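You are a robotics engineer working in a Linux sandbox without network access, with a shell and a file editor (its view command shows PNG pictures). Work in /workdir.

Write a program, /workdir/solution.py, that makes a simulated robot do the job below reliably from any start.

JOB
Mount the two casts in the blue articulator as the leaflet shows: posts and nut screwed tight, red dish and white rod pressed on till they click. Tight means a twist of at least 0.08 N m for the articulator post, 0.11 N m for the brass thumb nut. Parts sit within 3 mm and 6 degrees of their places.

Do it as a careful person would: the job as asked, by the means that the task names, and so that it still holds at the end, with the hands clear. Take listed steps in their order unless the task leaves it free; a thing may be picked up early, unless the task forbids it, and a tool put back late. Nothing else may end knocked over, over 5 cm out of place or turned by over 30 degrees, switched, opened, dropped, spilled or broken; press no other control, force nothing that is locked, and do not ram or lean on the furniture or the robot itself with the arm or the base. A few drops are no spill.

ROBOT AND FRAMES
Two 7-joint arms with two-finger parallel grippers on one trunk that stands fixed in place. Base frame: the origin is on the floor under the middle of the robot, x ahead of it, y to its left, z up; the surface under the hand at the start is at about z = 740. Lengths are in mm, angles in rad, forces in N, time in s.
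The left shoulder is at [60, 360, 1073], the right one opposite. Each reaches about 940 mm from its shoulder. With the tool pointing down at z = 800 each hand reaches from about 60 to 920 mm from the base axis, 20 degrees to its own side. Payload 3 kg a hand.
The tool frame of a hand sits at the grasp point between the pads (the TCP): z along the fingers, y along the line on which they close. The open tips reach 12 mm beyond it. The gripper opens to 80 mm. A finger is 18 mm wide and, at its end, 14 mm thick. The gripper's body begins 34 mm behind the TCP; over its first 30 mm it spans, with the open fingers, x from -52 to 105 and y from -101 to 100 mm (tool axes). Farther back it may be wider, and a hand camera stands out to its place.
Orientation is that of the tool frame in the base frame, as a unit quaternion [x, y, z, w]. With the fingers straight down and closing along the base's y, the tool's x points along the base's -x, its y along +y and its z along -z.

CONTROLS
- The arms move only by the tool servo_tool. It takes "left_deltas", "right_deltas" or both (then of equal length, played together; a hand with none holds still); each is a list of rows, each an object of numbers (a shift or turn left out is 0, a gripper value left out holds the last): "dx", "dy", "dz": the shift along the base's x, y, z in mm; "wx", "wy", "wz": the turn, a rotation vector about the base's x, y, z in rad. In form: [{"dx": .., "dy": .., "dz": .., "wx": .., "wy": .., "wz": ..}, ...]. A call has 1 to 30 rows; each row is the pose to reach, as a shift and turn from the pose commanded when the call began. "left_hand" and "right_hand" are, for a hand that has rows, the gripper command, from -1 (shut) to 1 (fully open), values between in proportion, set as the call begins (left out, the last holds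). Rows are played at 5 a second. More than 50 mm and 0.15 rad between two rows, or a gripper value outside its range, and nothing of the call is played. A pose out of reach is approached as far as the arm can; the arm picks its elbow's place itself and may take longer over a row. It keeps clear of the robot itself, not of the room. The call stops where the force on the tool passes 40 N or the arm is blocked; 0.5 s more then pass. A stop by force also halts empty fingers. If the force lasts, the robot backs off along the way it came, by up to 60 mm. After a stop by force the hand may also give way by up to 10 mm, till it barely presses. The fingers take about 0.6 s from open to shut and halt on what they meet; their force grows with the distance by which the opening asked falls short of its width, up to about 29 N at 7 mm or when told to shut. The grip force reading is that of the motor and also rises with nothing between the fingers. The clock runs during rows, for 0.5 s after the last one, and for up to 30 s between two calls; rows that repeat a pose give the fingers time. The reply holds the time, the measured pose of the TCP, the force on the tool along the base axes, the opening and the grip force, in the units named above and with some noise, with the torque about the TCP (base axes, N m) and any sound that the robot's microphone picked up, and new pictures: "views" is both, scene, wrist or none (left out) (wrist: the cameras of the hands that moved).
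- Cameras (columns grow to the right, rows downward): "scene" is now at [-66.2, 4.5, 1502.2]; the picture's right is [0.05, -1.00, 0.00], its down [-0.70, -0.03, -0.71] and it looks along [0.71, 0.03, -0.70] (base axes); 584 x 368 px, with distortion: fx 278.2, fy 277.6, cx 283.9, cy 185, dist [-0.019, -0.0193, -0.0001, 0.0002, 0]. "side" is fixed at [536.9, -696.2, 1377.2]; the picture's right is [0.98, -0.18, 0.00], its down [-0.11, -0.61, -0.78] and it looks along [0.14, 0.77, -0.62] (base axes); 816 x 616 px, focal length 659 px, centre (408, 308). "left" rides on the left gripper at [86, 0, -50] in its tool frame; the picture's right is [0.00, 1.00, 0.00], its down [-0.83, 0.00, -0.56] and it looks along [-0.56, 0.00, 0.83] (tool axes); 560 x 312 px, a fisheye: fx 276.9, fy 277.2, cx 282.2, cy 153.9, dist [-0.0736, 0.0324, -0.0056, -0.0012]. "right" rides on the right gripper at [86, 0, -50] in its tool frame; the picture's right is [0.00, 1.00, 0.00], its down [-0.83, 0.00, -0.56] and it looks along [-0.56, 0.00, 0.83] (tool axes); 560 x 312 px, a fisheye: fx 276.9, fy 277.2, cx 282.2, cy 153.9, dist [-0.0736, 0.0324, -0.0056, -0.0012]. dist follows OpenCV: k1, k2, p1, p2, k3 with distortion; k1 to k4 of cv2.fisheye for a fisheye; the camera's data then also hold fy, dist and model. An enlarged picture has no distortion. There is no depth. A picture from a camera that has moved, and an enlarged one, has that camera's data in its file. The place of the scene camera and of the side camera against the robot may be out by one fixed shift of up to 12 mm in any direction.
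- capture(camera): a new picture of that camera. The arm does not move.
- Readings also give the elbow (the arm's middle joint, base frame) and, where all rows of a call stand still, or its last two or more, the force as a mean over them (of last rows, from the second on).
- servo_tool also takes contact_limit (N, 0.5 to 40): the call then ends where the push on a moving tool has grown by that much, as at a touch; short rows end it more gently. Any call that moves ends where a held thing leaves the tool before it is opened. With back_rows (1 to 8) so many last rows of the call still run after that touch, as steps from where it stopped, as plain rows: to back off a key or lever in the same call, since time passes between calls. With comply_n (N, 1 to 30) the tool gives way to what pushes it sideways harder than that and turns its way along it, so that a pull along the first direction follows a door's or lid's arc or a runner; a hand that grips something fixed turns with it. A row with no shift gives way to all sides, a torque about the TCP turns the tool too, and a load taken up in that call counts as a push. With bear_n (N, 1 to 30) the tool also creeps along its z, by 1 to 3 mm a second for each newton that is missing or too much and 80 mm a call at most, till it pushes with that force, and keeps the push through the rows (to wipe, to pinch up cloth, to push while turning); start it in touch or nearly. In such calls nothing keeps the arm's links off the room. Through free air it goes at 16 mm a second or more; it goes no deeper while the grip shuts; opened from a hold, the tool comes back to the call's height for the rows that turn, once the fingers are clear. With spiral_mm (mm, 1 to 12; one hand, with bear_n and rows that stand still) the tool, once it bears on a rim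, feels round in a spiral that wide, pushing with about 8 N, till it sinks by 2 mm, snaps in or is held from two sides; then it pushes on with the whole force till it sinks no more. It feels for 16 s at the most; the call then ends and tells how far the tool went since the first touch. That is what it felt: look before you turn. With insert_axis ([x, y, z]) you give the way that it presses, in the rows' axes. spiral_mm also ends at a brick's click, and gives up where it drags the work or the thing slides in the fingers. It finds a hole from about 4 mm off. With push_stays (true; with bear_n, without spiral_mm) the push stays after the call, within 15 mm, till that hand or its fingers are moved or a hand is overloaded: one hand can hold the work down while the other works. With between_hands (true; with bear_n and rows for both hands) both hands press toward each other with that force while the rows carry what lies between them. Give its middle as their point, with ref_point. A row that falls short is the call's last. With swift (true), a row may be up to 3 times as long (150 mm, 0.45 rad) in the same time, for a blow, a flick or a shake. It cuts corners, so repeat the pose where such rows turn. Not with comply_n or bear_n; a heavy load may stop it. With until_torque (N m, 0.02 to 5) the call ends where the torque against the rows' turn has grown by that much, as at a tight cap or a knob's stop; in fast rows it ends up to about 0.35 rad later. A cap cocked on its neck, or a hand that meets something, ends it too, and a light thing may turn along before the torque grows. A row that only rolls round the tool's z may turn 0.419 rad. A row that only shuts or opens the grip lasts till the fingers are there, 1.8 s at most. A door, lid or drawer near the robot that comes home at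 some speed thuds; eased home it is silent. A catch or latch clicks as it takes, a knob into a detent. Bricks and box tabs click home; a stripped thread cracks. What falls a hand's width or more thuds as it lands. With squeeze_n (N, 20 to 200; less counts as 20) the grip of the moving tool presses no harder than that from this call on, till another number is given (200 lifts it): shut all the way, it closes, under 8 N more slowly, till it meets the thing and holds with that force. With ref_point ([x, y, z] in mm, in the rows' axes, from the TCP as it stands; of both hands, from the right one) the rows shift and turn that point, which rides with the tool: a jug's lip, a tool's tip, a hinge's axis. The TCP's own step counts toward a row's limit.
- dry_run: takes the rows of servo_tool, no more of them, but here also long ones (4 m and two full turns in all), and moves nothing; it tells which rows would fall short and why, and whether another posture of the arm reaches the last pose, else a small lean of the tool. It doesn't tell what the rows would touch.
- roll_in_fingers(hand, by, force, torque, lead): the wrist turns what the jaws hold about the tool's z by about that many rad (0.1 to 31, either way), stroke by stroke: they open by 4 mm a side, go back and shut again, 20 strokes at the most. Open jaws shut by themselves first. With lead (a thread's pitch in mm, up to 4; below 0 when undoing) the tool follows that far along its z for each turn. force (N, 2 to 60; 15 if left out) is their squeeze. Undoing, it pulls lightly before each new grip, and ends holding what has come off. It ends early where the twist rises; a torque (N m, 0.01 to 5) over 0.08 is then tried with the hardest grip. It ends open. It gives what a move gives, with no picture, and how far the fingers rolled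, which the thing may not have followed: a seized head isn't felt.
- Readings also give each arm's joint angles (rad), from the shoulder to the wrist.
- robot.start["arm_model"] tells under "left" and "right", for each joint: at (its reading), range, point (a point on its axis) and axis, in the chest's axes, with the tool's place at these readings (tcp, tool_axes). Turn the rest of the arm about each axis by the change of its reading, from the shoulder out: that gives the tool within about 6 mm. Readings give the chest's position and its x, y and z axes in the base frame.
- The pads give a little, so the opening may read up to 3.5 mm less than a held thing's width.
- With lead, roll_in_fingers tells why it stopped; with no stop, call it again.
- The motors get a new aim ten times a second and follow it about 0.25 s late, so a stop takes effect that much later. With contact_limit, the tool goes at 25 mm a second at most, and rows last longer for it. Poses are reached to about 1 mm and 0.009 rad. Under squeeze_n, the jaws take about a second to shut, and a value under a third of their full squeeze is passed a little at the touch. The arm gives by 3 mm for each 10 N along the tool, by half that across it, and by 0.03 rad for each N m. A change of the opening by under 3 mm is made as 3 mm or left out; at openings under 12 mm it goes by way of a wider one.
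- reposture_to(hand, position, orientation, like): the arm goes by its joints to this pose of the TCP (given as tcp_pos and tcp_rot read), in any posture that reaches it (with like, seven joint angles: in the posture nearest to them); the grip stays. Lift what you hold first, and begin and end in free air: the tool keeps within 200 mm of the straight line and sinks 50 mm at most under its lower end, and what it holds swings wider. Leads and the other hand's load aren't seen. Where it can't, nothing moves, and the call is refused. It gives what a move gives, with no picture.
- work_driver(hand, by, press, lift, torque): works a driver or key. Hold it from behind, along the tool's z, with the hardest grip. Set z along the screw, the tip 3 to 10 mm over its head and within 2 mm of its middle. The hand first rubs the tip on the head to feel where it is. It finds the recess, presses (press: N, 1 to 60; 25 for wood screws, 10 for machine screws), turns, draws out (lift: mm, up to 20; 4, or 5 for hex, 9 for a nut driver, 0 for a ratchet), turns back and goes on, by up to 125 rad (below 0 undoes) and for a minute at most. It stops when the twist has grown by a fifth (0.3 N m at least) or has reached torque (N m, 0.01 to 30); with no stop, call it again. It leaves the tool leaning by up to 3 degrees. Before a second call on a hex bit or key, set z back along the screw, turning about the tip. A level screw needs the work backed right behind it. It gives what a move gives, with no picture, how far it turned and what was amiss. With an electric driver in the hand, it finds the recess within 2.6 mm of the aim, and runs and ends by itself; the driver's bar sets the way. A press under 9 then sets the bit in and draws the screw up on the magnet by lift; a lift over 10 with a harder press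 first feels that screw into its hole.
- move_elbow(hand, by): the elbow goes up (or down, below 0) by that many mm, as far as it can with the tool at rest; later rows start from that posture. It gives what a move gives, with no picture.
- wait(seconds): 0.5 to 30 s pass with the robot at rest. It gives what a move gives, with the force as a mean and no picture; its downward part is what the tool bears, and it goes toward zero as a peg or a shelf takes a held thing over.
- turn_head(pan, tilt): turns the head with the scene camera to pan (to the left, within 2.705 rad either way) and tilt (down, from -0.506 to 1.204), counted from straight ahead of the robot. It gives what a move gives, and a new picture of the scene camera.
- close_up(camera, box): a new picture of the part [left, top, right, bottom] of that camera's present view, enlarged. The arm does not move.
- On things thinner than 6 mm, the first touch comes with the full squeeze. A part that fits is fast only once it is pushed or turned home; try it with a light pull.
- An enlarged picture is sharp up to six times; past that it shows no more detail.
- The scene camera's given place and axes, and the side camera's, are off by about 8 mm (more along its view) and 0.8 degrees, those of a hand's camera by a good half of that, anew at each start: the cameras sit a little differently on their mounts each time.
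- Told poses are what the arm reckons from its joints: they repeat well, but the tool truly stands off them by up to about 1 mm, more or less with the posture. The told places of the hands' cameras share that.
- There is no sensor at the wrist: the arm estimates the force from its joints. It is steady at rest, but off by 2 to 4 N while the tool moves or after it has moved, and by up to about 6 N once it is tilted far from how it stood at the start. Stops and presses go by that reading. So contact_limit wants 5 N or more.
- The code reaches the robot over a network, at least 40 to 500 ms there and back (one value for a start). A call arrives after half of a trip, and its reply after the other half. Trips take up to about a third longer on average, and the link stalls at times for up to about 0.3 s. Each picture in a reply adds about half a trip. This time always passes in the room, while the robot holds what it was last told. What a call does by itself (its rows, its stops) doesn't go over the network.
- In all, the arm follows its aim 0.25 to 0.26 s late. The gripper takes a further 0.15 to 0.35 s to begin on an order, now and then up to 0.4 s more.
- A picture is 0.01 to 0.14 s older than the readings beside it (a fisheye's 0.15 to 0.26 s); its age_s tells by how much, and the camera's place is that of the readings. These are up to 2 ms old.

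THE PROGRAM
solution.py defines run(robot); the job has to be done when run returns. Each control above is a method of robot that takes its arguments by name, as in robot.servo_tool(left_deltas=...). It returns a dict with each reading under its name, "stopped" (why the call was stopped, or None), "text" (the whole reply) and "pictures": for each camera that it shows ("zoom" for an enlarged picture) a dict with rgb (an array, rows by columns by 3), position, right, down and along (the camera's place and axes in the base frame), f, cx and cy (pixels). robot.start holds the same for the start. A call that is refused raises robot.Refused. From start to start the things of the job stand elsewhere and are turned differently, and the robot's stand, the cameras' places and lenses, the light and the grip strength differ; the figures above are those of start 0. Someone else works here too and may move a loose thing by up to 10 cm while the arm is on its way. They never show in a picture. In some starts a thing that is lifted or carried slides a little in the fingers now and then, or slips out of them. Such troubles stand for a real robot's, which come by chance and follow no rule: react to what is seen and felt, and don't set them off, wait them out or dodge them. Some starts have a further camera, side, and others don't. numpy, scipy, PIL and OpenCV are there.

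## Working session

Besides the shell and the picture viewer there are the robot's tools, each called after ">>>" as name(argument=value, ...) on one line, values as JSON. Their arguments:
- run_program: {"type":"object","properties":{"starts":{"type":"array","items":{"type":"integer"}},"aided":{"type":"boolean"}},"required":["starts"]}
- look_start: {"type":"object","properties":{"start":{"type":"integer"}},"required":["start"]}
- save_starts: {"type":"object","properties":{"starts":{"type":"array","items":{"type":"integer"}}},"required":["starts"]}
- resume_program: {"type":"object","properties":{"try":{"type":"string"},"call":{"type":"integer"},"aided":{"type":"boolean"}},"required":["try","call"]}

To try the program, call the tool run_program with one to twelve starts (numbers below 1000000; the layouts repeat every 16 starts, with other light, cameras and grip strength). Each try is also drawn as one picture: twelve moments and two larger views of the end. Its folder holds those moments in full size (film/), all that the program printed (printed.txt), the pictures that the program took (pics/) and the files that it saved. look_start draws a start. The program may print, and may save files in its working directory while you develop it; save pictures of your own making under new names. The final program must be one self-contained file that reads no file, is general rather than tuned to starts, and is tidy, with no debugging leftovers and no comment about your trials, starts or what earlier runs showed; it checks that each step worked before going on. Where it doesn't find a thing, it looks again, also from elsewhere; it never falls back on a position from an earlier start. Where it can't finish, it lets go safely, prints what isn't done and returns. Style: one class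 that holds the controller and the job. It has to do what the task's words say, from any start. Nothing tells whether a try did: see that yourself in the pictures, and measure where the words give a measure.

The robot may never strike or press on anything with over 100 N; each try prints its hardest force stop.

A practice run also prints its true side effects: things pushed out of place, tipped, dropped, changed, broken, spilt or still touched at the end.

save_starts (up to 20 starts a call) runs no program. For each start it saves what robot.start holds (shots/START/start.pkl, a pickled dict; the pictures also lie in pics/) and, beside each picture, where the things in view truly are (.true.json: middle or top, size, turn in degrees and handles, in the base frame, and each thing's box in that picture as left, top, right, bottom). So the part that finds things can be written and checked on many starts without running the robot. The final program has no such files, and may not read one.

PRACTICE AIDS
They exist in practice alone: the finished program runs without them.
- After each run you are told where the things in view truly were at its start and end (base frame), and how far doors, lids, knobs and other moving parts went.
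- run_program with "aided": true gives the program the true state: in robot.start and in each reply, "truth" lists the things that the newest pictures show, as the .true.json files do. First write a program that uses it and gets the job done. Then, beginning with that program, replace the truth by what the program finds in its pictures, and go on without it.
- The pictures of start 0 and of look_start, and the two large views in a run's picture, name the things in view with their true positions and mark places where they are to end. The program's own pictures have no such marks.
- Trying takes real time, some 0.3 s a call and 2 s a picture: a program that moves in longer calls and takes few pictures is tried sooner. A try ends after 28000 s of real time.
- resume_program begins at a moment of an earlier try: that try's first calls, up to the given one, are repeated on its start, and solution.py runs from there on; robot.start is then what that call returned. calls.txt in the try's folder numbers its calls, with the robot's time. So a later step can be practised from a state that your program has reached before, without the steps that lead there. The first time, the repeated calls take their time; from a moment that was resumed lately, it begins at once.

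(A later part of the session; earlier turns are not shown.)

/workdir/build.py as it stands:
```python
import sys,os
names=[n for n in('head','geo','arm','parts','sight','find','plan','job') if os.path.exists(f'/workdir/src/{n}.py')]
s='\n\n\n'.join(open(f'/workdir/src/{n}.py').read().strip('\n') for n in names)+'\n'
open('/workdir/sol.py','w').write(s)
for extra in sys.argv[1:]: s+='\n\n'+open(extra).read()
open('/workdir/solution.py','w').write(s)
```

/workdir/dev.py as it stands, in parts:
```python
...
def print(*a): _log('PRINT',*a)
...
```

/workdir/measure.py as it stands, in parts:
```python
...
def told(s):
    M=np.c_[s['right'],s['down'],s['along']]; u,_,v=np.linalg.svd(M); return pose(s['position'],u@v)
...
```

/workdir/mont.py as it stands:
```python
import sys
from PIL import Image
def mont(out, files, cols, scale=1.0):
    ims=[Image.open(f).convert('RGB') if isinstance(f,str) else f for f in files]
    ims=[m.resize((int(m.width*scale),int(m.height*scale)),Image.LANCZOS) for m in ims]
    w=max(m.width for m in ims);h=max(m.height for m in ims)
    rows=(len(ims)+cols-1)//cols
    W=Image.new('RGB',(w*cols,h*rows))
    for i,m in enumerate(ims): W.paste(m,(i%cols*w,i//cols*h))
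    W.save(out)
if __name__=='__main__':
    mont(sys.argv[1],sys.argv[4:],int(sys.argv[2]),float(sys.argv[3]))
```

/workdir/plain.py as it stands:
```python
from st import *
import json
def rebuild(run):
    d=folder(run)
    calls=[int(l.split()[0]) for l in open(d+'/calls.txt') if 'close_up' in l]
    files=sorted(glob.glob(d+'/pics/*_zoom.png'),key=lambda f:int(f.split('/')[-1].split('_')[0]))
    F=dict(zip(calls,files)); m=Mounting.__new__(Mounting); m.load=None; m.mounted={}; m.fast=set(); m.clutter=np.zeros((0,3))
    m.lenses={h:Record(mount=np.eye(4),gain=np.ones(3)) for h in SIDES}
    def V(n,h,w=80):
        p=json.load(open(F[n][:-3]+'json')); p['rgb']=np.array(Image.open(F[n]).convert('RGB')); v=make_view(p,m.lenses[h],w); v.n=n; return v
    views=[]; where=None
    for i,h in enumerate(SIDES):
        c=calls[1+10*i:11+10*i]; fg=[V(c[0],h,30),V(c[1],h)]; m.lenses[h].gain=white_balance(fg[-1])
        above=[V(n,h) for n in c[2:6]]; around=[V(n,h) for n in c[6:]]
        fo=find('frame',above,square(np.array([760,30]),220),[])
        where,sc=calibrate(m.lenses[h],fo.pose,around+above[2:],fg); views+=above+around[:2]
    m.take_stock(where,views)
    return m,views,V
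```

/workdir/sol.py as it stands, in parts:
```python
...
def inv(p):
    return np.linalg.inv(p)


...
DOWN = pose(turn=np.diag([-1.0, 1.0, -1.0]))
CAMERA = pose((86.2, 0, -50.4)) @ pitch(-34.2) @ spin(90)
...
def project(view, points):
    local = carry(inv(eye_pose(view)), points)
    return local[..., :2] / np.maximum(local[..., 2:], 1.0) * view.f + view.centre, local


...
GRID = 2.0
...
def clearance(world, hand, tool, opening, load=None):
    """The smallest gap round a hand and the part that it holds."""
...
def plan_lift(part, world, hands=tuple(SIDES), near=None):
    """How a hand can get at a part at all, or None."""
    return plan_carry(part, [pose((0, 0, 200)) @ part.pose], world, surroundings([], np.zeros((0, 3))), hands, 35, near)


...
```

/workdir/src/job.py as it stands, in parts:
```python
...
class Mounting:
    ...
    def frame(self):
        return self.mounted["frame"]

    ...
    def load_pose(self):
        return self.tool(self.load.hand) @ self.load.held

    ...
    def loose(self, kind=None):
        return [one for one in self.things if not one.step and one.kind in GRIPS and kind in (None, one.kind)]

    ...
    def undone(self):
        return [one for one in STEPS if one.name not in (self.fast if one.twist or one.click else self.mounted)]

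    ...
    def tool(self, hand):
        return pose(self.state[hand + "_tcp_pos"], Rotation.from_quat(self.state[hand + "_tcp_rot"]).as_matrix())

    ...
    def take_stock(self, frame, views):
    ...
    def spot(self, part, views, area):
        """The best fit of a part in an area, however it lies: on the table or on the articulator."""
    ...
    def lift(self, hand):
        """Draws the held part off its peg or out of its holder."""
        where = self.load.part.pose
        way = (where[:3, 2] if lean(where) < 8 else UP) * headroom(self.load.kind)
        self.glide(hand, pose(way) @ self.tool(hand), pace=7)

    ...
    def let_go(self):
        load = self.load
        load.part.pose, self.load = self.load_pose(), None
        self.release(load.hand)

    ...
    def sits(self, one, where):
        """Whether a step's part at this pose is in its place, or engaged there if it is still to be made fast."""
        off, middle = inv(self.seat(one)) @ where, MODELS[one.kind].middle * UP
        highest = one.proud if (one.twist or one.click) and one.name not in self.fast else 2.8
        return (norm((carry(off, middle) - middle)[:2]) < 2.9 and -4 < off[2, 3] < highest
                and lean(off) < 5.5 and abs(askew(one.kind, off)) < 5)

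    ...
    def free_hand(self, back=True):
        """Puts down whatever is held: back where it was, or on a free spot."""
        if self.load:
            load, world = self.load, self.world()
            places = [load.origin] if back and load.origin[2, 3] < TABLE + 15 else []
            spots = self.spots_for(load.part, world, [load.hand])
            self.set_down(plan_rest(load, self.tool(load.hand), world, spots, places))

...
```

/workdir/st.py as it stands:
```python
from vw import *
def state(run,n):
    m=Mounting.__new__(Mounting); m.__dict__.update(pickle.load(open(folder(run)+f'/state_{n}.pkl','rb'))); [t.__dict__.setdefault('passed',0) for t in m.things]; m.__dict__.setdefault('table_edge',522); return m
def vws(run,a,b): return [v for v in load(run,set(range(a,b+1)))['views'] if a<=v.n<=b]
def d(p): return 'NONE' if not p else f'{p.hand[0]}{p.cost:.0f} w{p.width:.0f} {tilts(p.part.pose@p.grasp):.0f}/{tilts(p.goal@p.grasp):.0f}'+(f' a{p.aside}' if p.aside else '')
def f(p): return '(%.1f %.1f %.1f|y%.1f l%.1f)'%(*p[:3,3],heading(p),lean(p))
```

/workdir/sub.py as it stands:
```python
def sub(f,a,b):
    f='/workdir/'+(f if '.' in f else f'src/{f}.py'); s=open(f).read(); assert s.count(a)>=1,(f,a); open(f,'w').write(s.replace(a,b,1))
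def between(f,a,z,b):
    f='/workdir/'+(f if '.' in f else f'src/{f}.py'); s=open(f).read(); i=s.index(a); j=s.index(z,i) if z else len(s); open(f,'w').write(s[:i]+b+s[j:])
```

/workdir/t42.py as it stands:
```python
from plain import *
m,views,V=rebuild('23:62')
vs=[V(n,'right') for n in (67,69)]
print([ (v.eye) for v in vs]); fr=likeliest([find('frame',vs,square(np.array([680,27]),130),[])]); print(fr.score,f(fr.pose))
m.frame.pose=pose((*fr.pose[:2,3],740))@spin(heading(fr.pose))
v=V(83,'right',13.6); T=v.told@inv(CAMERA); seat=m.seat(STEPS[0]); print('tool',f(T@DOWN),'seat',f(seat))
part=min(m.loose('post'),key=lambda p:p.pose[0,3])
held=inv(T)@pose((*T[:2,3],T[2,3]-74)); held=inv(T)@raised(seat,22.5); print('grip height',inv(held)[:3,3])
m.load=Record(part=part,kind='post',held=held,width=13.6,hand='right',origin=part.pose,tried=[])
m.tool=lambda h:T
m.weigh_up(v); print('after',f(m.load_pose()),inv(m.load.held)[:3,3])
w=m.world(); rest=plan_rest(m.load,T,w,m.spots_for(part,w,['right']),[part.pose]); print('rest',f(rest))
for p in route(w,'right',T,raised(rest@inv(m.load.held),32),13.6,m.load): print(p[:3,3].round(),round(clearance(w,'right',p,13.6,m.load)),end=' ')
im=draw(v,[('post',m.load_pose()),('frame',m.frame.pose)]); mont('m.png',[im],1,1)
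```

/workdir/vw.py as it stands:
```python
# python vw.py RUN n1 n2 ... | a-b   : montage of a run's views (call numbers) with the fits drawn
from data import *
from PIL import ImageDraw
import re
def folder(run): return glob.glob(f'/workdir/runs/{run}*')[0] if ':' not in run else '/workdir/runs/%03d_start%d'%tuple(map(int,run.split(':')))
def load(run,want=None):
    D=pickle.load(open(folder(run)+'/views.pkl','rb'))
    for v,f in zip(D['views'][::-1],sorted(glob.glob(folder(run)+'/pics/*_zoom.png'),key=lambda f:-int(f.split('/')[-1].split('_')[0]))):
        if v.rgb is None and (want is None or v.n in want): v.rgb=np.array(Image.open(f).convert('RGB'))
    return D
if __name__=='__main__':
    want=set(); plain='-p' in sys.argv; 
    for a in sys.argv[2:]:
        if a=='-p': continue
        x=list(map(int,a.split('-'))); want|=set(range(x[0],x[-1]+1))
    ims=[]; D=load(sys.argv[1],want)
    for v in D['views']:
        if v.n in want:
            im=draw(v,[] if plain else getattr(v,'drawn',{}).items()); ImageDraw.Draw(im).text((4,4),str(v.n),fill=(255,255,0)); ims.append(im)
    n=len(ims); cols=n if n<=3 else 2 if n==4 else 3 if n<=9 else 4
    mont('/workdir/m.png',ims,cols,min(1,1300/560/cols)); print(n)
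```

```bash
cd /workdir && timeout 300 python t42.py; sed -n 1,140p src/plan.py
```

```text
[array([528.3,  30.7, 902.6]), array([ 610.6, -105.1,  872.5])]
0.5645166588559252 (634.2 29.9 739.9|y-1.4 l0.2)
tool (705.9 83.2 864.6|y13.6 l9.8) seat (705.6 83.2 758.0|y-1.4 l0.0)
grip height [3.64912617e-01 6.75460626e-02 8.40589879e+01]
after (706.1 83.5 761.9|y-1.3 l0.4) [ -0.81728425  -0.34170812 102.65887986]
rest (825.8 -380.8 740.0|y-30.0 l0.0)
[706.  83. 889.] 15 [720.  66. 889.] 16 [734.  49. 881.] 20 [747.  32. 881.] 24 [761.  15. 881.] 25 [773.  -3. 881.] 25 [785. -20. 881.] 25 [796. -38. 881.] 25 [806. -56. 881.] 25 [815. -74. 881.] 25 [823. -93. 881.] 25 [ 829. -112.  881.] 25 [ 835. -131.  881.] 19 [ 839. -150.  881.] 18 [ 843. -170.  881.] 18 [ 845. -190.  881.] 20 [ 845. -211.  881.] 25 [ 845. -231.  875.] 25 [ 844. -252.  875.] 25 [ 842. -273.  875.] 25 [ 840. -294.  875.] 25 [ 837. -316.  875.] 25 [ 833. -337.  875.] 25 [ 829. -359.  875.] 25 [ 825. -381.  875.] 25 [ 825. -381.  875.] 25 # ---------------------------------------------------------------- planning

STAND_OFF, HOVER, APART = 45.0, 10.0, 100.0
CORNERS = np.array([(i, j, k) for i in (0, 1) for j in (0, 1) for k in (0, 1)])
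SLOPES = [pitch(half + slope) @ DOWN for half in (0, 180)
          for slope in (0, 10, -10, 22, -22, 35, -35, 46, -46, 57, -57, 68, -68, 80, -80, 90)]


def surroundings(things, clutter):
    """What a hand has to keep clear of: points on the things, and the boards that raise the ground."""
    clouds, boards = [clutter], []
    for one in things:
        model = MODELS[one.kind]
        points = model.coarse
        if one.kind in BOARDS:
            boards.append((inv(one.pose), model.high[:2]))
            points = points[(points[:, 2] > 9) | (np.abs(points[:, :2]) > model.high[:2] - 2).any(1)]
        clouds.append(carry(one.pose, points))
    return Record(points=np.concatenate(clouds), boards=boards, hazards={})


def ground(world, points):
    height = np.full(np.shape(points)[:-1], TABLE)
    for into, half in world.boards:
        height = np.where((np.abs(carry(into, points)[..., :2]) < half).all(-1), TABLE + 8, height)
    return height


def nearby(world, point, radius):
    near = np.linalg.norm((world.points - point)[:, :2], axis=1) < radius
    return Record(points=world.points[near], boards=world.boards, hazards=world.hazards)


def box_gaps(world, where, boxes, most=25.0):
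    """How far each box at a pose is from the things, and how far from the ground."""
    corners = carry(where, boxes[:, CORNERS, np.arange(3)])
    over = (corners[..., 2] - ground(world, corners)).min(1)
    points = carry(inv(where), world.points[world.points[:, 2] > corners[..., 2].min() - most])
    points = points[((points > boxes.min((0, 1)) - most) & (points < boxes.max((0, 1)) + most)).all(1)]
    outside = np.maximum(np.maximum(boxes[:, :1] - points, points - boxes[:, 1:]), 0)
    return np.sqrt(np.einsum("bpi,bpi->bp", outside, outside).min(1, initial=most ** 2)), over


def wrist_gap(world, hand, tool):
    wrist = shoulder(hand) + posture(hand, tool)[0]
    if wrist[2] > TABLE + 260:
        return 100.0
    return np.linalg.norm(world.points - wrist, axis=1).min(initial=wrist[2] - TABLE) - 75


def clearance(world, hand, tool, opening, load=None):
    """The smallest gap round a hand and the part that it holds."""
    gaps = [*box_gaps(world, tool, hand_boxes(opening)), [wrist_gap(world, hand, tool)]]
    if load:
        model = MODELS[load.kind]
        gaps += box_gaps(world, tool @ load.held, np.array([(model.low, model.high)]))
    return np.concatenate(gaps).min()


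def hazard(world, hand, tool, opening):
    """The cost of how near a hand comes to things; infinite where it would touch."""
    case = (opening, *tool[:3].round(2).flat)
    if case not in world.hazards:
        gaps, over = box_gaps(world, tool, hand_boxes(opening), 12.0)
        if gaps.min() < 0.9 or over.min() < 1.2:
            world.hazards[case] = np.inf
        else:
            world.hazards[case] = (3 / gaps - 3 / 12).sum() + 8 / gaps[6:].min() - 8 / 12 + 1 / over.min()
    if np.isfinite(world.hazards[case]) and tilts(tool) > 20 and wrist_gap(world, hand, tool) < 5:
        return np.inf
    return world.hazards[case]


def grounded(world, tools):
    """Which tool poses have the hand in the ground."""
    corners = hand_boxes(12)[:, CORNERS[1::2], np.arange(3)].reshape(-1, 3)
    return (tools[..., 2, :3] @ corners.T).min(-1) + tools[..., 2, 3] < ground(world, tools[..., :3, 3]) - 8


def settled(kind, where, world):
    """A measured pose, set level on the ground where it nearly is, and never below it.
    A round part is turned to have its y level."""
    model = MODELS[kind]
    middle, points = carry(where, model.middle), carry(where, model.coarse)
    flat = spin(heading(where) if PERIOD[kind] else 0)
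    flat[:3, 3] = middle - carry(flat, model.middle)
    floor = float(ground(world, middle))
    if lean(where) < np.clip(150 / model.high[1], 4, 10) and abs(flat[2, 3] - floor) < 3 and kind != "guide pin":
        return raised(flat, floor - flat[2, 3])
    sunk = (ground(world, points) - points[:, 2]).max()
    where = raised(where, sunk if 0 < sunk < 3 else 0)
    return where @ spin(np.arctan2(where[2, 1], where[2, 0]) / DEG if PERIOD[kind] == 0 and lean(where) > 4 else 0)


def tilts(tools):
    return np.arccos(np.clip(-tools[..., 2, 2], -1, 1)) / DEG


def grasps(kind, where):
    """The ways to pinch a part that lies at a pose: the tool in the part's axes, the width and a cost."""
    found = []
    for one in GRIPS[kind]:
        for slope in SLOPES:
            tool = one.at @ slope
            up = where[2, :3] @ tool[:3, :3]
            if up[2] < -0.3 and abs(up[1]) < 0.75:
                ways = [up] + ([tool[2, :3], unit(up + tool[2, :3])] if 15 < lean(where) < 80 else [])
                for shift in [np.zeros(3)] + [way * (lift, 0, lift) for way in ways for lift in (4, 7, 9, 10.3)]:
                    if abs(shift[0]) < 6.6:
                        shifted = tool.copy()
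                        shifted[:3, 3] += tool[:3, :3] @ shift
                        cost = one.cost + 0.15 * norm(shift) + 3 * (norm(shift) > 10) + 4 * abs(up[1])
                        found.append(Record(tool=shifted, width=one.width, cost=cost))
    return found


def pinches(kind, grasp):
    """Whether the pads get a fair hold at a grasp, with no wider piece of the part in their way."""
    x, y, z = carry(inv(grasp.tool), MODELS[kind].skin).T
    inset, beyond = np.minimum(9 - np.abs(x), 12 - z)[z > -8], np.abs(y[z > -8]) - grasp.width / 2
    return (inset[np.abs(beyond) < 2] > 3.6).any() and not (inset[np.abs(beyond - 9) < 6.5] > 1).any()


def approaches(part, width):
    """Openings with which to go over a part, how far off its middle (the fingers then slide it over), and a cost."""
    ways = [(min(width + 16, 80), 0, 0), (width + 9, 0, 1)]
    if part.kind in ("bow", "dish", "nut", "black plate") and lean(part.pose) < 8:
        ways += [(width + 2 * abs(aside) + 11, aside, 2 + abs(aside) / 6) for aside in (-7, 7, -14, 14)]
    return [way for way in ways if way[0] <= 80]


def apart(taker, grasp):
    """Whether a hand on a grasp keeps clear of the other hand, also as it lets go."""
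    gaps = box_gaps(taker, grasp.tool, hand_boxes(grasp.width + 5), 14.0)[0]
    return gaps[:6].min() > 5 and gaps[6:].min() > 13


def plan_carry(part, goals, before, after, hands=tuple(SIDES), limit=40.0, near=None, taker=None):
    """The best hand, grasp and goal by which to carry a part from one world into another, or None.
```

```bash
cd /workdir && cat pm.py; grep -n "roll_in" runs/023_start62/calls.txt | tr '\n' ';'; echo; wc -l runs/023_start62/calls.txt; grep -n "^STEPS" -A22 src/parts.py; grep -n "^GRIPS" -B12 -A32 src/parts.py
```

```text
# python pm.py RUN START n.. : montage of plain-run pictures by call number (file number = call number - off)
import sys,glob,json
from PIL import Image,ImageDraw
from mont import mont
d='/workdir/runs/%03d_start%s'%(int(sys.argv[1]),sys.argv[2])
calls=[int(l.split()[0]) for l in open(d+'/calls.txt') if 'close_up' in l]
files=sorted(glob.glob(d+'/pics/*_zoom.png'),key=lambda f:int(f.split('/')[-1].split('_')[0]))
F=dict(zip(calls,files)); ims=[]
for a in sys.argv[3:]:
    x=list(map(int,a.split('-')))
    for n in range(x[0],x[-1]+1):
        if n in F:
            im=Image.open(F[n]).convert('RGB'); ImageDraw.Draw(im).text((4,4),str(n),fill=(255,255,0)); ims.append(im); print(n,json.load(open(F[n][:-3]+'json'))['position'],end=' ')
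n=len(ims); cols=n if n<=3 else 2 if n==4 else 3 if n<=9 else 4
mont('/workdir/m.png',ims,cols,min(1,1200/560/cols))
241:241 681.5 s roll_in_fingers;242:242 702.3 s roll_in_fingers;243:243 714.7 s roll_in_fingers;296:296 970.6 s roll_in_fingers;297:297 991.9 s roll_in_fingers;298:298 1004.1 s roll_in_fingers;581:581 1776.0 s roll_in_fingers;582:582 1839.2 s roll_in_fingers;583:583 1874.2 s roll_in_fingers;584:584 1886.8 s roll_in_fingers;
643 runs/023_start62/calls.txt
184:STEPS = [
185-    leaflet_step("left post", "post", "frame", (70, 55, 18), 12.5, 8.5, twist=0.13),
186-    leaflet_step("right post", "post", "frame", (70, -55, 18), 12.5, 8.5, twist=0.13),
187-    leaflet_step("black plate", "black plate", "frame", (6, 0, 18), 7.5),
188-    leaflet_step("red dish", "dish", "frame", (-68, 0, 18), 8, 4.5, click=True),
189-    leaflet_step("lower cast", "lower cast", "black plate", (0, 0, 8), 5),
190-    leaflet_step("bite record", "bite record", "lower cast", (0, 0, 39.3), 4),
191-    leaflet_step("upper cast", "upper cast", "bite record", (0, 0, 6.2), 4),
192-    leaflet_step("orange plate", "orange plate", "upper cast", (0, 0, 38), 5.5),
193-    leaflet_step("bow", "bow", "orange plate", (0, 0, 1.3), 22),
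194-    leaflet_step("nut", "nut", "bow", (0, 0, 22), 11, 8.8, twist=0.17),
195-    leaflet_step("white rod", "rod", "bow", (48, 0, 22), 10, 6, click=True),
196-    leaflet_step("guide pin", "guide pin", "bow", (-74, 0, -82.8), 116.8, 108),
197-]
198-STEP_NAMED = {one.name: one for one in STEPS}
147-    return (grip((0, 0, z), [0], 52.4, cost) + grip((0, 0, z), [90], 48.4, cost + 0.3)
148-            + grip((0, 0, z), [45, 135], 56.5, cost + 5))
149-
150-
151-def base_grips(z, cost):
152-    """Pinches the base of a cast, mostly between a facet and the corner across from it."""
153-    slanted = [grip((x, y * side, z), [bearing * side], width, cost + 5)
154-               for x, y, bearing, width in ((-1.6, -9, 65.3, 61), (8.9, 0, 20.6, 64.6)) for side in (-1, 1)]
155-    return grip((-2.5, 0, z), [90], 57, cost) + grip((6.7, 0, z), [0], 67, cost + 4) + sum(slanted, [])
156-
157-
158-AROUND = range(0, 180, 15)
159:GRIPS = {
160-    "frame": grip((-68, 0, 23.3), [90], 6),
161-    "post": grip((0, 0, 74), AROUND, 21) + grip((0, 0, 56), AROUND, 21.6, 1) + grip((0, 0, 25), AROUND, 20, 8),
162-    "black plate": plate_grips(5),
163-    "dish": grip((0, 0, 7), AROUND, 32) + end_grip(13, 6),
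164-    "lower cast": base_grips(22, 0) + plaster_grips(7, 5),
165-    "bite record": [one for angle in (0, 0.45, -0.45, 0.72, -0.72, 1.0, -1.0) for one in arch_grip(angle)]
166-                   + grip((3, 0, 5), [0], 71, 9),
167-    "upper cast": plaster_grips(35, 0) + base_grips(21, 6),
168-    "orange plate": plate_grips(10.3) + grip((0, 0, 29), range(0, 180, 30), 6, 8),
169-    "bow": [one for x in (26, 36, 14, 2, -10, -40) for one in grip((x, 0, 18), [0], 36.3 + x / 11.6, abs(x - 26) / 4)]
170-           + grip((64, 32, 18), [90], 30, 10) + grip((64, -32, 18), [90], 30, 10),
171-    "nut": grip((0, 0, 8.6), AROUND, 27.2) + end_grip(14, 6),
172-    "rod": [one for z in (29, 35, 22, 9) for one in grip((0, 0, z), AROUND, 14, abs(z - 29) / 15)] + end_grip(44, 2),
173-    "guide pin": grip((0, 0, 131), AROUND, 16) + grip((0, 0, 100), AROUND, 8, 4) + grip((0, 0, 65), AROUND, 8, 10),
174-}
175-
176-
177-def leaflet_step(name, kind, base, place, depth, proud=2.5, twist=0.0, click=False):
178-    """A part's place in the axes of its base, how deep it goes on there, how far it may stand proud
179-    once it has engaged, and how it is made fast."""
180-    return Record(name=name, kind=kind, base=base, place=pose(place), depth=depth, proud=proud,
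181-                  twist=twist, click=click)
182-
183-
184-STEPS = [
185-    leaflet_step("left post", "post", "frame", (70, 55, 18), 12.5, 8.5, twist=0.13),
186-    leaflet_step("right post", "post", "frame", (70, -55, 18), 12.5, 8.5, twist=0.13),
187-    leaflet_step("black plate", "black plate", "frame", (6, 0, 18), 7.5),
188-    leaflet_step("red dish", "dish", "frame", (-68, 0, 18), 8, 4.5, click=True),
189-    leaflet_step("lower cast", "lower cast", "black plate", (0, 0, 8), 5),
190-    leaflet_step("bite record", "bite record", "lower cast", (0, 0, 39.3), 4),
191-    leaflet_step("upper cast", "upper cast", "bite record", (0, 0, 6.2), 4),
```

```bash
cd /workdir && sed -n 325,420p runs/023_start62/calls.txt | awk '{printf "%s:%s:%s ", $1,$2,substr($4,1,2)}'; echo; python pm.py 23 62 338-385
```

```text
325:1060.3:cl 326:1066.9:se 327:1067.3:cl 328:1067.9:cl 329:1075.1:se 330:1077.0:se 331:1077.4:cl 332:1080.7:se 333:1081.1:cl 334:1085.6:se 335:1086.0:cl 336:1090.8:se 337:1091.2:cl 338:1096.5:se 339:1096.9:cl 340:1103.1:se 341:1103.5:cl 342:1106.6:se 343:1107.0:cl 344:1107.6:cl 345:1113.9:se 346:1114.3:cl 347:1116.5:se 348:1120.2:se 349:1121.3:se 350:1123.2:se 351:1128.3:se 352:1128.7:cl 353:1134.2:se 354:1134.7:cl 355:1141.1:se 356:1141.5:cl 357:1142.0:cl 358:1149.3:se 359:1153.0:se 360:1153.4:cl 361:1155.8:se 362:1159.0:se 363:1160.1:se 364:1162.0:se 365:1169.9:se 366:1176.2:se 367:1176.6:cl 368:1182.8:se 369:1183.2:cl 370:1186.4:se 371:1186.8:cl 372:1187.4:cl 373:1193.1:se 374:1193.5:cl 375:1195.9:se 376:1199.8:se 377:1201.1:se 378:1203.0:se 379:1206.8:se 380:1207.2:cl 381:1212.7:se 382:1213.1:cl 383:1219.3:se 384:1219.7:cl 385:1220.3:cl 386:1227.6:se 387:1231.3:se 388:1231.7:cl 389:1234.1:se 390:1237.8:se 391:1238.9:se 392:1240.9:se 393:1248.8:se 394:1255.1:se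 395:1255.5:cl 396:1261.9:se 397:1262.3:cl 398:1265.5:se 399:1265.9:cl 400:1266.5:cl 401:1272.2:se 402:1272.6:cl 403:1275.0:se 404:1279.3:se 405:1280.6:se 406:1282.3:se 407:1284.4:se 408:1291.7:se 409:1295.0:se 410:1295.4:cl 411:1297.1:se 412:1299.8:se 413:1304.7:se 414:1306.2:se 415:1307.9:se 416:1310.2:se 417:1310.6:cl 418:1314.1:se 419:1314.5:cl 420:1317.2:se 
339 [675.4, 126.1, 903.3] 341 [517.1, 35.5, 902.5] 343 [737.8, 156.3, 981.2] 344 [737.8, 156.3, 981.3] 346 [761.1, 310.9, 812.9] 352 [542.6, 103.2, 902.7] 354 [703.0, 103.7, 903.0] 356 [762.8, 353.2, 862.6] 357 [762.7, 353.2, 862.6] 360 [870.0, 245.1, 885.5] 367 [674.8, 126.6, 902.9] 369 [517.1, 34.7, 903.1] 371 [737.6, 157.2, 981.6] 372 [737.6, 157.2, 981.7] 374 [760.9, 310.9, 811.8] 380 [542.0, 104.2, 903.5] 382 [703.4, 102.9, 902.2] 384 [762.9, 354.0, 862.5] 385 [762.9, 354.1, 862.5] 
```

View /workdir/m.png

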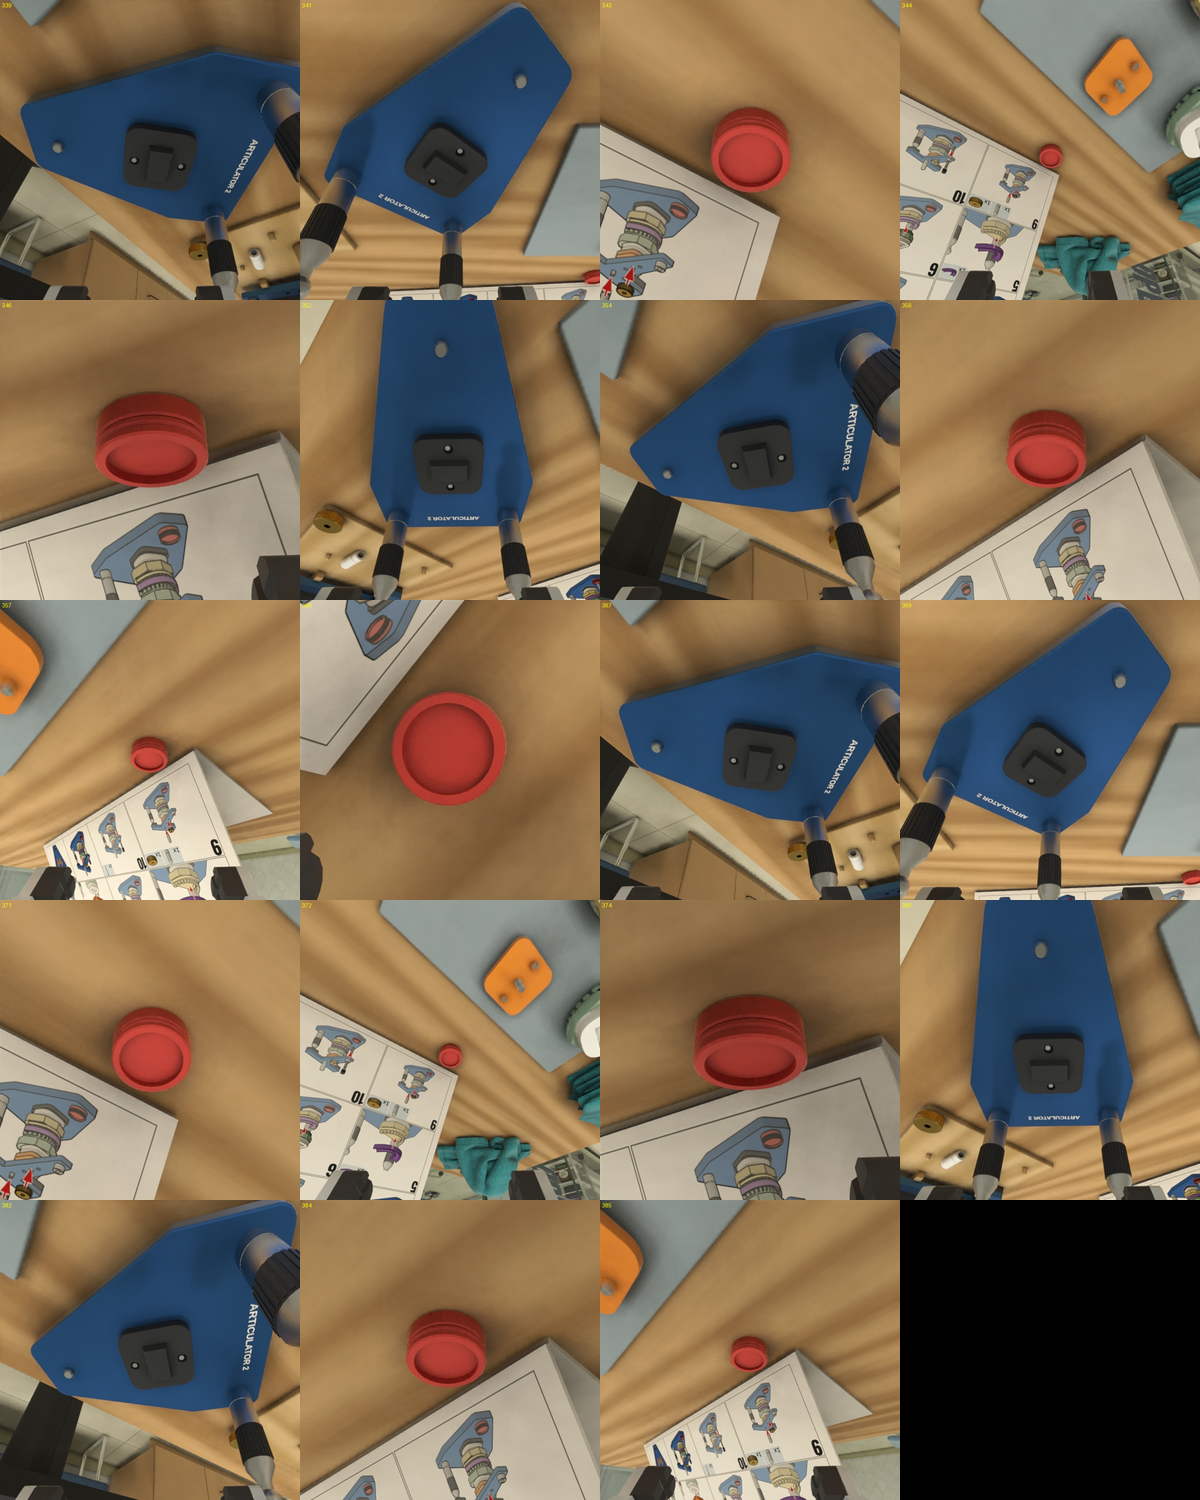

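```bash
cd /workdir && grep -n "def clutter_points" -A42 src/find.py; grep -n "def bare_table" -A28 src/find.py; grep -n "def hand_boxes" -A22 src/arm.py; sed -n 140,190p src/plan.py
```

```text
249:def clutter_points(views, mask, area, back):
250-    """Points that stand for things of unknown shape: over a mask of an area, wherever no view sees past to the wood.
251-    Beyond an x, where the leaflet stands, they may be tall."""
252-    layers = []
253-    for height in (20, 45, 75, 130, 190):
254-        mask = mask & (plan_views(views, ("wood",), TABLE + height, area).max(0)[..., 0] < 0.4)
255-        solid = cv2.morphologyEx(cv2.medianBlur(mask.astype(np.uint8), 7), cv2.MORPH_OPEN, np.ones((9, 9), np.uint8))
256-        places = np.argwhere(solid[::5, ::5])[:, ::-1] * 5 * GRID + area[0]
257-        layers.append(level(places[(places[:, 0] > back) | (height < 100)], TABLE + height))
258-    return np.concatenate(layers)
215:def bare_table(views, area):
216-    """Masks of an area: where some view shows bare wood, and where something else stands on the table."""
217-    tint, cover = np.moveaxis(plan_views(views, ("wood",), TABLE, area).max(0), -1, 0)
218-    wood = cv2.medianBlur((tint > 0.4).astype(np.uint8), 5)
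219-    table = np.zeros_like(wood)
220-    cv2.fillConvexPoly(table, cv2.convexHull(cv2.findNonZero(wood)), 1)
221-    return wood > 0, (table > wood) & (cover > 0.9)
222-
223-
224-def cells_of(points, area, mask):
225-    """The indices of points in a mask of an area."""
226-    cells = np.rint((points[:, :2] - area[0]) / GRID).astype(int)
227-    return tuple(np.clip(cells[:, ::-1], 0, np.array(mask.shape) - 1).T)
228-
229-
230-def footprints(things, area, shape, margin):
231-    mask = np.zeros(shape, np.uint8)
232-    for one in things:
233-        cells = (carry(one.pose, MODELS[one.kind].coarse)[:, :2] - area[0]) / GRID
234-        cv2.fillConvexPoly(mask, cv2.convexHull(np.rint(cells).astype(np.int32)), 1)
235-    return cv2.distanceTransform(1 - mask, cv2.DIST_L2, 3) * GRID <= margin
236-
237-
238-def flat_room(wood, area, things):
239-    """A mask of an area: the bare table and the boards' tops, less their edges and all that stands on them."""
240-    boards = [one for one in things if one.kind in BOARDS]
241-    rims = footprints(boards, area, wood.shape, 6)
242-    room = wood & ~rims | ndimage.binary_erosion(rims, iterations=6)
243-    for board in boards:
70:def hand_boxes(opening):
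71-    """Boxes (low corner, high corner) that hold the hand and all it passes through as it moves along its z."""
72-    half = opening / 2
73-    finger = np.array([[(-9, half, -34), (9, half + wide, tip)] for wide, tip in ((15, 12), (21, -8), (26, -21))])
74-    body = [[(back, -wide, -250), (front, wide, end)] for back, front, wide, end in (
75-        (-22, 22, 102.5, -32.5), (-26, 26, 102.5, -68), (-32, 32, 55, -58), (-54, 0, 19, -45),
76-        (75, 111, 16, -47), (0, 80, 12, -65), (-36, 36, 89, -102), (-47, 47, 40, -100))]
77-    return np.r_[finger, np.sort(finger * (1, -1, 1), axis=1), body]
78-
79-
80-def hand_cloud(tool, opening):
81-    """Points that fill a hand, for the other one to keep clear of."""
82-    grids = [np.meshgrid(*(np.linspace(a, b, int((b - a) / (5 if n < 6 else 14)) + 2) for a, b in box.T))
83-             for n, box in enumerate(np.maximum(hand_boxes(opening), -170))]
84-    return carry(tool, np.concatenate([np.stack(grid, -1).reshape(-1, 3) for grid in grids]))
85-
86-
87-def finger_solids():
88-    """The finger on the tool's +y side, with its pad at y = 0."""
89-    sections = ((-34, 11, 26), (-10, 5, 17), (-7, 0, 15), (10, 0, 14.5))
90-    rings = [level(oblong(18, far - near, 0, 0, (near + far) / 2), z) for z, near, far in sections]
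91-    return [(np.array(rings), "black")]
92-

    It prefers to begin near a given tool pose. A taker is the other hand, in the part's axes, that is to get the part.
    """
    options = grasps(part.kind, part.pose)
    if not options:
        return None
    tools = np.array([option.tool for option in options])
    picks, puts = part.pose @ tools, np.array(goals)[:, None] @ tools
    cost = np.array([option.cost for option in options]) + (tilts(picks) / 30) ** 2 + tilts(puts) / 10
    cost += (3 - np.einsum("gnij,nij->gn", puts[..., :3, :3], picks[:, :3, :3])) / 8
    cost[(tilts(puts) > (100 if taker else 75)) | grounded(before, picks) | grounded(after, puts)] = np.inf
    if near is not None:
        cost += 3 * (np.einsum("nij,ij->n", picks[:, :3, :3], near[:3, :3]) < 2.985)
    for tool in part.failed:
        cost += 10 * (np.einsum("nij,ij->n", picks[:, :3, :3], tool[:3, :3]) > 2.8)
    cost = np.array([cost + strain(hand, picks) + strain(hand, puts) for hand in hands])
    before, after = nearby(before, part.pose[:3, 3], 300), nearby(after, goals[0][:3, 3], 300)
    best, at_pick = None, {}
    for h, g, n in zip(*np.unravel_index(np.argsort(cost, axis=None)[:20000], cost.shape)):
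        if cost[h, g, n] > limit:
            break
        hand, width = hands[h], options[n].width
        if (h, n) not in at_pick:
            at_pick[h, n] = (np.inf, 0, 0)
            if not pinches(part.kind, options[n]) or taker and not apart(taker, options[n]):
                continue
            at_pick[h, n] = min((hazard(before, hand, picks[n] @ pose((0, aside, 0)), opening) + extra, opening, aside)
                                for opening, aside, extra in approaches(part, width))
        risk, opening, aside = at_pick[h, n]
        if cost[h, g, n] + 0.6 * risk > limit:
            continue
        risk += hazard(after, hand, puts[g, n], width + 9)
        if cost[h, g, n] + risk < (best.cost if best else limit):
            best = Record(part=part, hand=hand, grasp=options[n].tool, width=width, opening=opening, aside=aside,
                          goal=goals[g], cost=cost[h, g, n] + risk)
            limit = cost[h, g, n] + 0.6 * risk
    return best


def alike(kind, goal):
    """The poses in which a part is in a goal just as well."""
    return [goal @ spin(turn) for turn in range(0, 360, PERIOD[kind] or 30)]


def plan_lift(part, world, hands=tuple(SIDES), near=None):
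    """How a hand can get at a part at all, or None."""
    return plan_carry(part, [pose((0, 0, 200)) @ part.pose], world, surroundings([], np.zeros((0, 3))), hands, 35, near)


def shoves(part, world, table, area):
    """The (direction, length) pairs by which a part can slide freely, those that end with the most room first."""
```

```bash
cd /workdir && cat > t43.py <<'E'
from plain import *
m,views,V=rebuild('23:62')
pickle.dump(m.clutter,open('cl62.pkl','wb'))
ims=[]
for n in (344,357,372,346):
    v=V(n,'left')
    im=np.array(Image.open(sorted(glob.glob(folder('23:62')+'/pics/*_zoom.png'),key=lambda f:int(f.split('/')[-1].split('_')[0]))[[int(l.split()[0]) for l in open(folder('23:62')+'/calls.txt') if 'close_up' in l].index(n)]).convert('RGB'))
    P=m.clutter
    uv=project(v,P) if 'project' in globals() else None
    print(n,v.eye, f(v.told@inv(CAMERA)@DOWN))
    uv,z=uv if isinstance(uv,tuple) else (uv,None)
    s=im.shape[1]/v.rgb.shape[1] if hasattr(v,'rgb') else 1
    for (a,b),p in zip(uv[:,:2]*s,P):
        if 0<=a<im.shape[1] and 0<=b<im.shape[0]:
            h=int(np.clip((p[2]-740)*2,0,255)); cv2.circle(im,(int(a),int(b)),1,(h,0,255-h),-1)
    ims.append(Image.fromarray(im))
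mont('m.png',ims,2,1)
c=m.clutter; k=(abs(c[:,1]-338)<8)
print(c[k].round().tolist())
E
grep -n "def project" -A10 src/*.py; timeout 400 python t43.py
```

```text
src/sight.py:19:def project(view, points):
src/sight.py-20-    local = carry(inv(eye_pose(view)), points)
src/sight.py-21-    return local[..., :2] / np.maximum(local[..., 2:], 1.0) * view.f + view.centre, local
src/sight.py-22-
src/sight.py-23-
src/sight.py-24-def fisheye_box(picture, centre, half):
src/sight.py-25-    """The box of a fisheye picture whose enlargement shows the square centre +- half of the unit image plane."""
src/sight.py-26-    rays = np.array([[centre[0] - half, centre[1]], [centre[0] + half, centre[1]], centre], float)
src/sight.py-27-    matrix = np.array([[picture["f"], 0, picture["cx"]], [0, picture["fy"], picture["cy"]], [0, 0, 1]])
src/sight.py-28-    left, right, middle = cv2.fisheye.distortPoints(rays[None], matrix, np.array(picture["dist"], float))[0]
src/sight.py-29-    height, width = picture["rgb"].shape[:2]
344 [737.8 156.3 981.3] (812.5 218.8 959.4|y39.9 l17.7)
357 [762.7 353.2 862.6] (839.3 289.2 862.1|y-39.9 l30.1)
372 [737.6 157.2 981.7] (812.5 219.4 959.3|y39.7 l17.3)
346 [761.1 310.9 812.9] (846.6 261.5 798.4|y-29.9 l22.0)
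[]
```

View /workdir/m.png

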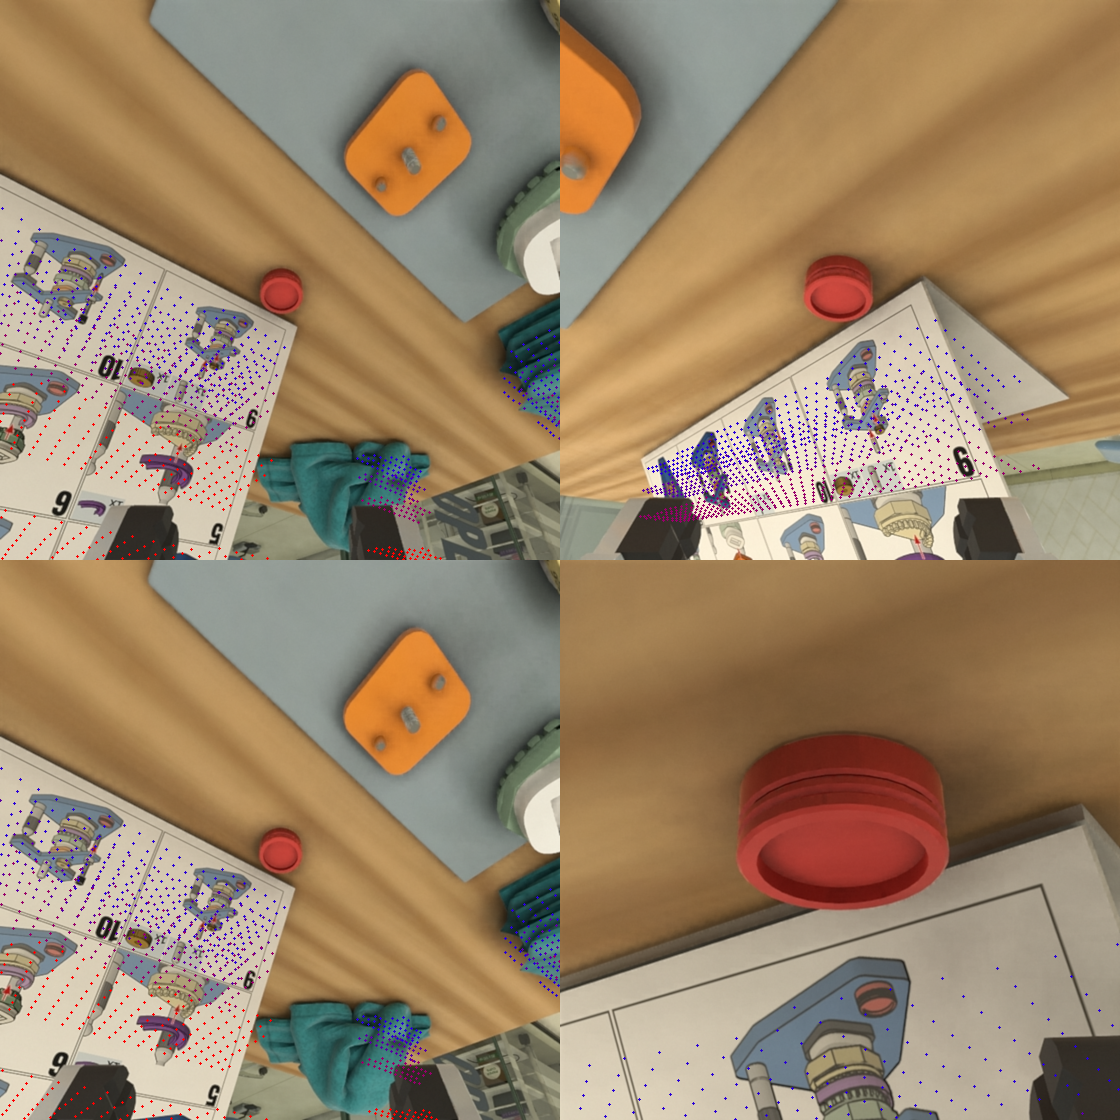

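```bash
cd /workdir && ls shots | tr '\n' ' '; python - <<'E'
import json,glob,pickle,numpy as np
fs=glob.glob('/workdir/shots/14/**/*.true.json',recursive=True); print(fs)
seen=set()
for x in fs:
    d=json.load(open(x))
    for t in (d if isinstance(d,list) else d.get('things',d)):
        n=t.get('name') if isinstance(t,dict) else t
        if n not in seen:
            seen.add(n); print(t if isinstance(t,dict) and 'leaf' in n else n)
c=pickle.load(open('/workdir/cl62.pkl','rb')); print(len(c))
for y in (0,100,200,240):
    k=abs(c[:,1]-y)<5.1
    print(y,[(int(z),int(c[k&(c[:,2]==z),0].min()),int(c[k&(c[:,2]==z),0].max())) for z in np.unique(c[k,2])])
E
grep -n "^GRID" src/*.py; grep -n "def plan_views" -A18 src/find.py
```

```text
0 1 10 11 12 13 14 15 2 3 4 5 6 7 8 9 ['/workdir/shots/14/pics/000_side.true.json', '/workdir/shots/14/pics/000_scene.true.json', '/workdir/shots/14/pics/000_right.true.json', '/workdir/shots/14/pics/000_left.true.json']
blue articulator frame
black mounting plate
yellow lower cast
purple bite record
green upper cast
orange mounting plate
blue articulator bow
guide pin
articulator post
red guide dish
brass thumb nut
white rest rod
address label
wooden parts board
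grey cast board
3512
0 [(760, 931, 991), (785, 931, 991), (815, 931, 991), (870, 931, 991), (930, 931, 991)]
100 [(760, 921, 991), (785, 921, 991), (815, 921, 991), (870, 921, 991), (930, 921, 991)]
200 [(760, 911, 991), (785, 911, 991), (815, 911, 991), (870, 911, 991), (930, 911, 991)]
240 [(760, 901, 991), (785, 901, 991), (815, 911, 991), (870, 911, 991), (930, 911, 991)]
src/find.py:3:GRID = 2.0
23:def plan_views(views, colours, height, area):
24-    """Each view's tint picture as it falls on a level plane; rows run along y and columns along x."""
25-    corner, size = area[0], np.ceil((area[1] - area[0]) / GRID).astype(int)
26-    plane = np.array([[GRID, 0, corner[0]], [0, GRID, corner[1]], [0, 0, height], [0, 0, 1]])
27-    maps = []
28-    for view in views:
29-        lens = np.array([[view.f, 0, view.centre[0]], [0, view.f, view.centre[1]], [0, 0, 1]])
30-        maps.append(cv2.warpPerspective(tint_picture(view, colours), lens @ inv(eye_pose(view))[:3] @ plane,
31-                                        tuple(map(int, size)), flags=cv2.INTER_LINEAR | cv2.WARP_INVERSE_MAP))
32-    return np.array(maps)
33-
34-
35-def square(middle, half):
36-    return np.array([middle[:2] - half, middle[:2] + half])
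37-
38-
39-def without_sheets(tint, size):
40-    """A tint map less its patches that are over so many cells wide each way, such as sheets of paper."""
41-    filled = cv2.morphologyEx(tint, cv2.MORPH_CLOSE, np.ones((9, 9), np.uint8))
```

```bash
cd /workdir && cp -r src src_v4 && python - <<'E'
from sub import *
sub('find','''        places = np.argwhere(solid[::5, ::5])[:, ::-1] * 5 * GRID + area[0]
''','''        places = np.argwhere(cv2.dilate(solid, np.ones((7, 7), np.uint8))[::5, ::5])[:, ::-1] * 5 * GRID + area[0]
''')
sub('job','''        """Puts down whatever is held: back where it was, or on a free spot."""
        if self.load:
            load, world = self.load, self.world()
''','''        """Puts down whatever is held: in its seat if it has slid there, else back where it was or on a free spot."""
        load, world = self.load, self.world()
        if load and any(one.kind == load.kind and self.sits(one, self.load_pose()) for one in self.undone()[:1]):
            self.let_go()
        elif load:
            if clearance(world, load.hand, self.tool(load.hand), load.width, load) < 8:
                self.lift(load.hand)
''')
E
python build.py; cat > t44.py <<'E'
from st import *
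import time
for run in sys.argv[1:]:
    n=min(int(x.split('_')[-1][:-4]) for x in glob.glob(folder(run)+'/state_*'))
    m=state(run,n); V=vws(run,0,n); V=V[2:8]+V[12:18]; oldc=m.clutter
    m.take_stock(m.frame.pose,V); newc=m.clutter; out=[]
    for part in m.loose():
        c=[]
        for cl in (oldc,newc):
            m.clutter=cl; p=plan_lift(part,m.world()); c.append(round(p.cost,1) if p else None)
        if c[0]!=c[1]: out.append((part.kind,*c))
    print(run,len(oldc),len(newc),out,flush=True)
E
(timeout 550 python t44.py 22:48 22:49 22:50 22:51 22:52 22:53 22:54 22:55 > r1.txt 2>&1 &) ; timeout 550 python t44.py 21:24 21:25 21:26 20:28 21:45 21:46 20:31 20:17 > r2.txt 2>&1; sleep 20; cat r1.txt r2.txt
```

```text
22:48 3573 4064 [('bow', np.float64(1.8), np.float64(4.9))]
22:49 3992 4408 [('bow', np.float64(7.4), np.float64(10.8))]
22:50 2570 3044 [('bow', np.float64(6.9), np.float64(11.7)), ('bite record', np.float64(2.7), np.float64(4.3))]
22:51 3423 3949 [('bow', np.float64(6.7), np.float64(12.0))]
22:52 3692 4165 [('bite record', np.float64(6.2), np.float64(6.5)), ('dish', np.float64(5.6), np.float64(6.7))]
22:53 2963 3412 [('bow', np.float64(6.7), np.float64(11.0))]
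22:54 2570 3003 [('bow', np.float64(5.1), np.float64(6.9))]
22:55 3466 4004 [('bow', np.float64(6.3), np.float64(10.7))]
21:24 3307 3809 [('bow', np.float64(7.0), np.float64(10.8))]
21:25 3024 3500 [('bow', np.float64(6.4), np.float64(12.2))]
21:26 3472 3920 []
20:28 2176 3333 [('bow', np.float64(6.8), np.float64(12.6)), ('orange plate', np.float64(12.1), np.float64(2.1)), ('bite record', None, np.float64(5.9)), ('dish', None, np.float64(6.0)), ('lower cast', None, np.float64(0.5)), ('upper cast', np.float64(2.5), np.float64(2.1)), ('black plate', None, np.float64(2.3))]
21:45 2616 3034 [('bow', np.float64(1.7), np.float64(1.8))]
21:46 3555 3995 [('dish', np.float64(3.7), np.float64(4.0))]
20:31 2020 3776 [('bow', np.float64(6.7), np.float64(11.6)), ('bite record', np.float64(3.0), np.float64(5.8))]
20:17 2288 4473 [('bow', np.float64(7.7), np.float64(10.9))]
```

```bash
cd /workdir && python - <<'E'
from sub import *
sub('find','''        places = np.argwhere(cv2.dilate(solid, np.ones((7, 7), np.uint8))[::5, ::5])[:, ::-1] * 5 * GRID + area[0]
''','''        solid = cv2.dilate(solid, np.ones((3, 3), np.uint8), iterations=4 * (height == 20))
        places = np.argwhere(solid[::5, ::5])[:, ::-1] * 5 * GRID + area[0]
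''')
E
python build.py; (timeout 550 python t44.py 22:48 22:49 22:50 22:51 22:52 22:53 22:54 22:55 > r1.txt 2>&1 &) ; timeout 550 python t44.py 21:24 21:25 21:26 21:32 21:45 21:46 21:35 21:37 > r2.txt 2>&1; sleep 20; cat r1.txt r2.txt | sed 's/np.float64//g'
```

```text
22:48 3573 3726 []
22:49 3992 4164 []
22:50 2570 2735 []
22:51 3423 3590 []
22:52 3692 3862 []
22:53 2963 3123 []
22:54 2570 2722 []
22:55 3466 3648 []
21:24 3307 3477 []
21:25 3024 3185 []
21:26 3472 3639 []
21:32 3674 3836 []
21:45 2616 2781 []
21:46 3555 3710 []
21:35 3351 3520 []
21:37 2970 3130 []
```

```bash
cd /workdir && diff -r src_v4 src; python build.py; python -c "import sol"; awk 'length>120' solution.py | wc -l
```

```text
diff -r src_v4/find.py src/find.py
255a256
>         solid = cv2.dilate(solid, np.ones((3, 3), np.uint8), iterations=4 * (height == 20))
diff -r src_v4/job.py src/job.py
807,809c807,813
<         """Puts down whatever is held: back where it was, or on a free spot."""
<         if self.load:
<             load, world = self.load, self.world()
---
>         """Puts down whatever is held: in its seat if it has slid there, else back where it was or on a free spot."""
>         load, world = self.load, self.world()
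>         if load and any(one.kind == load.kind and self.sits(one, self.load_pose()) for one in self.undone()[:1]):
>             self.let_go()
>         elif load:
>             if clearance(world, load.hand, self.tool(load.hand), load.width, load) < 8:
>                 self.lift(load.hand)
0
```

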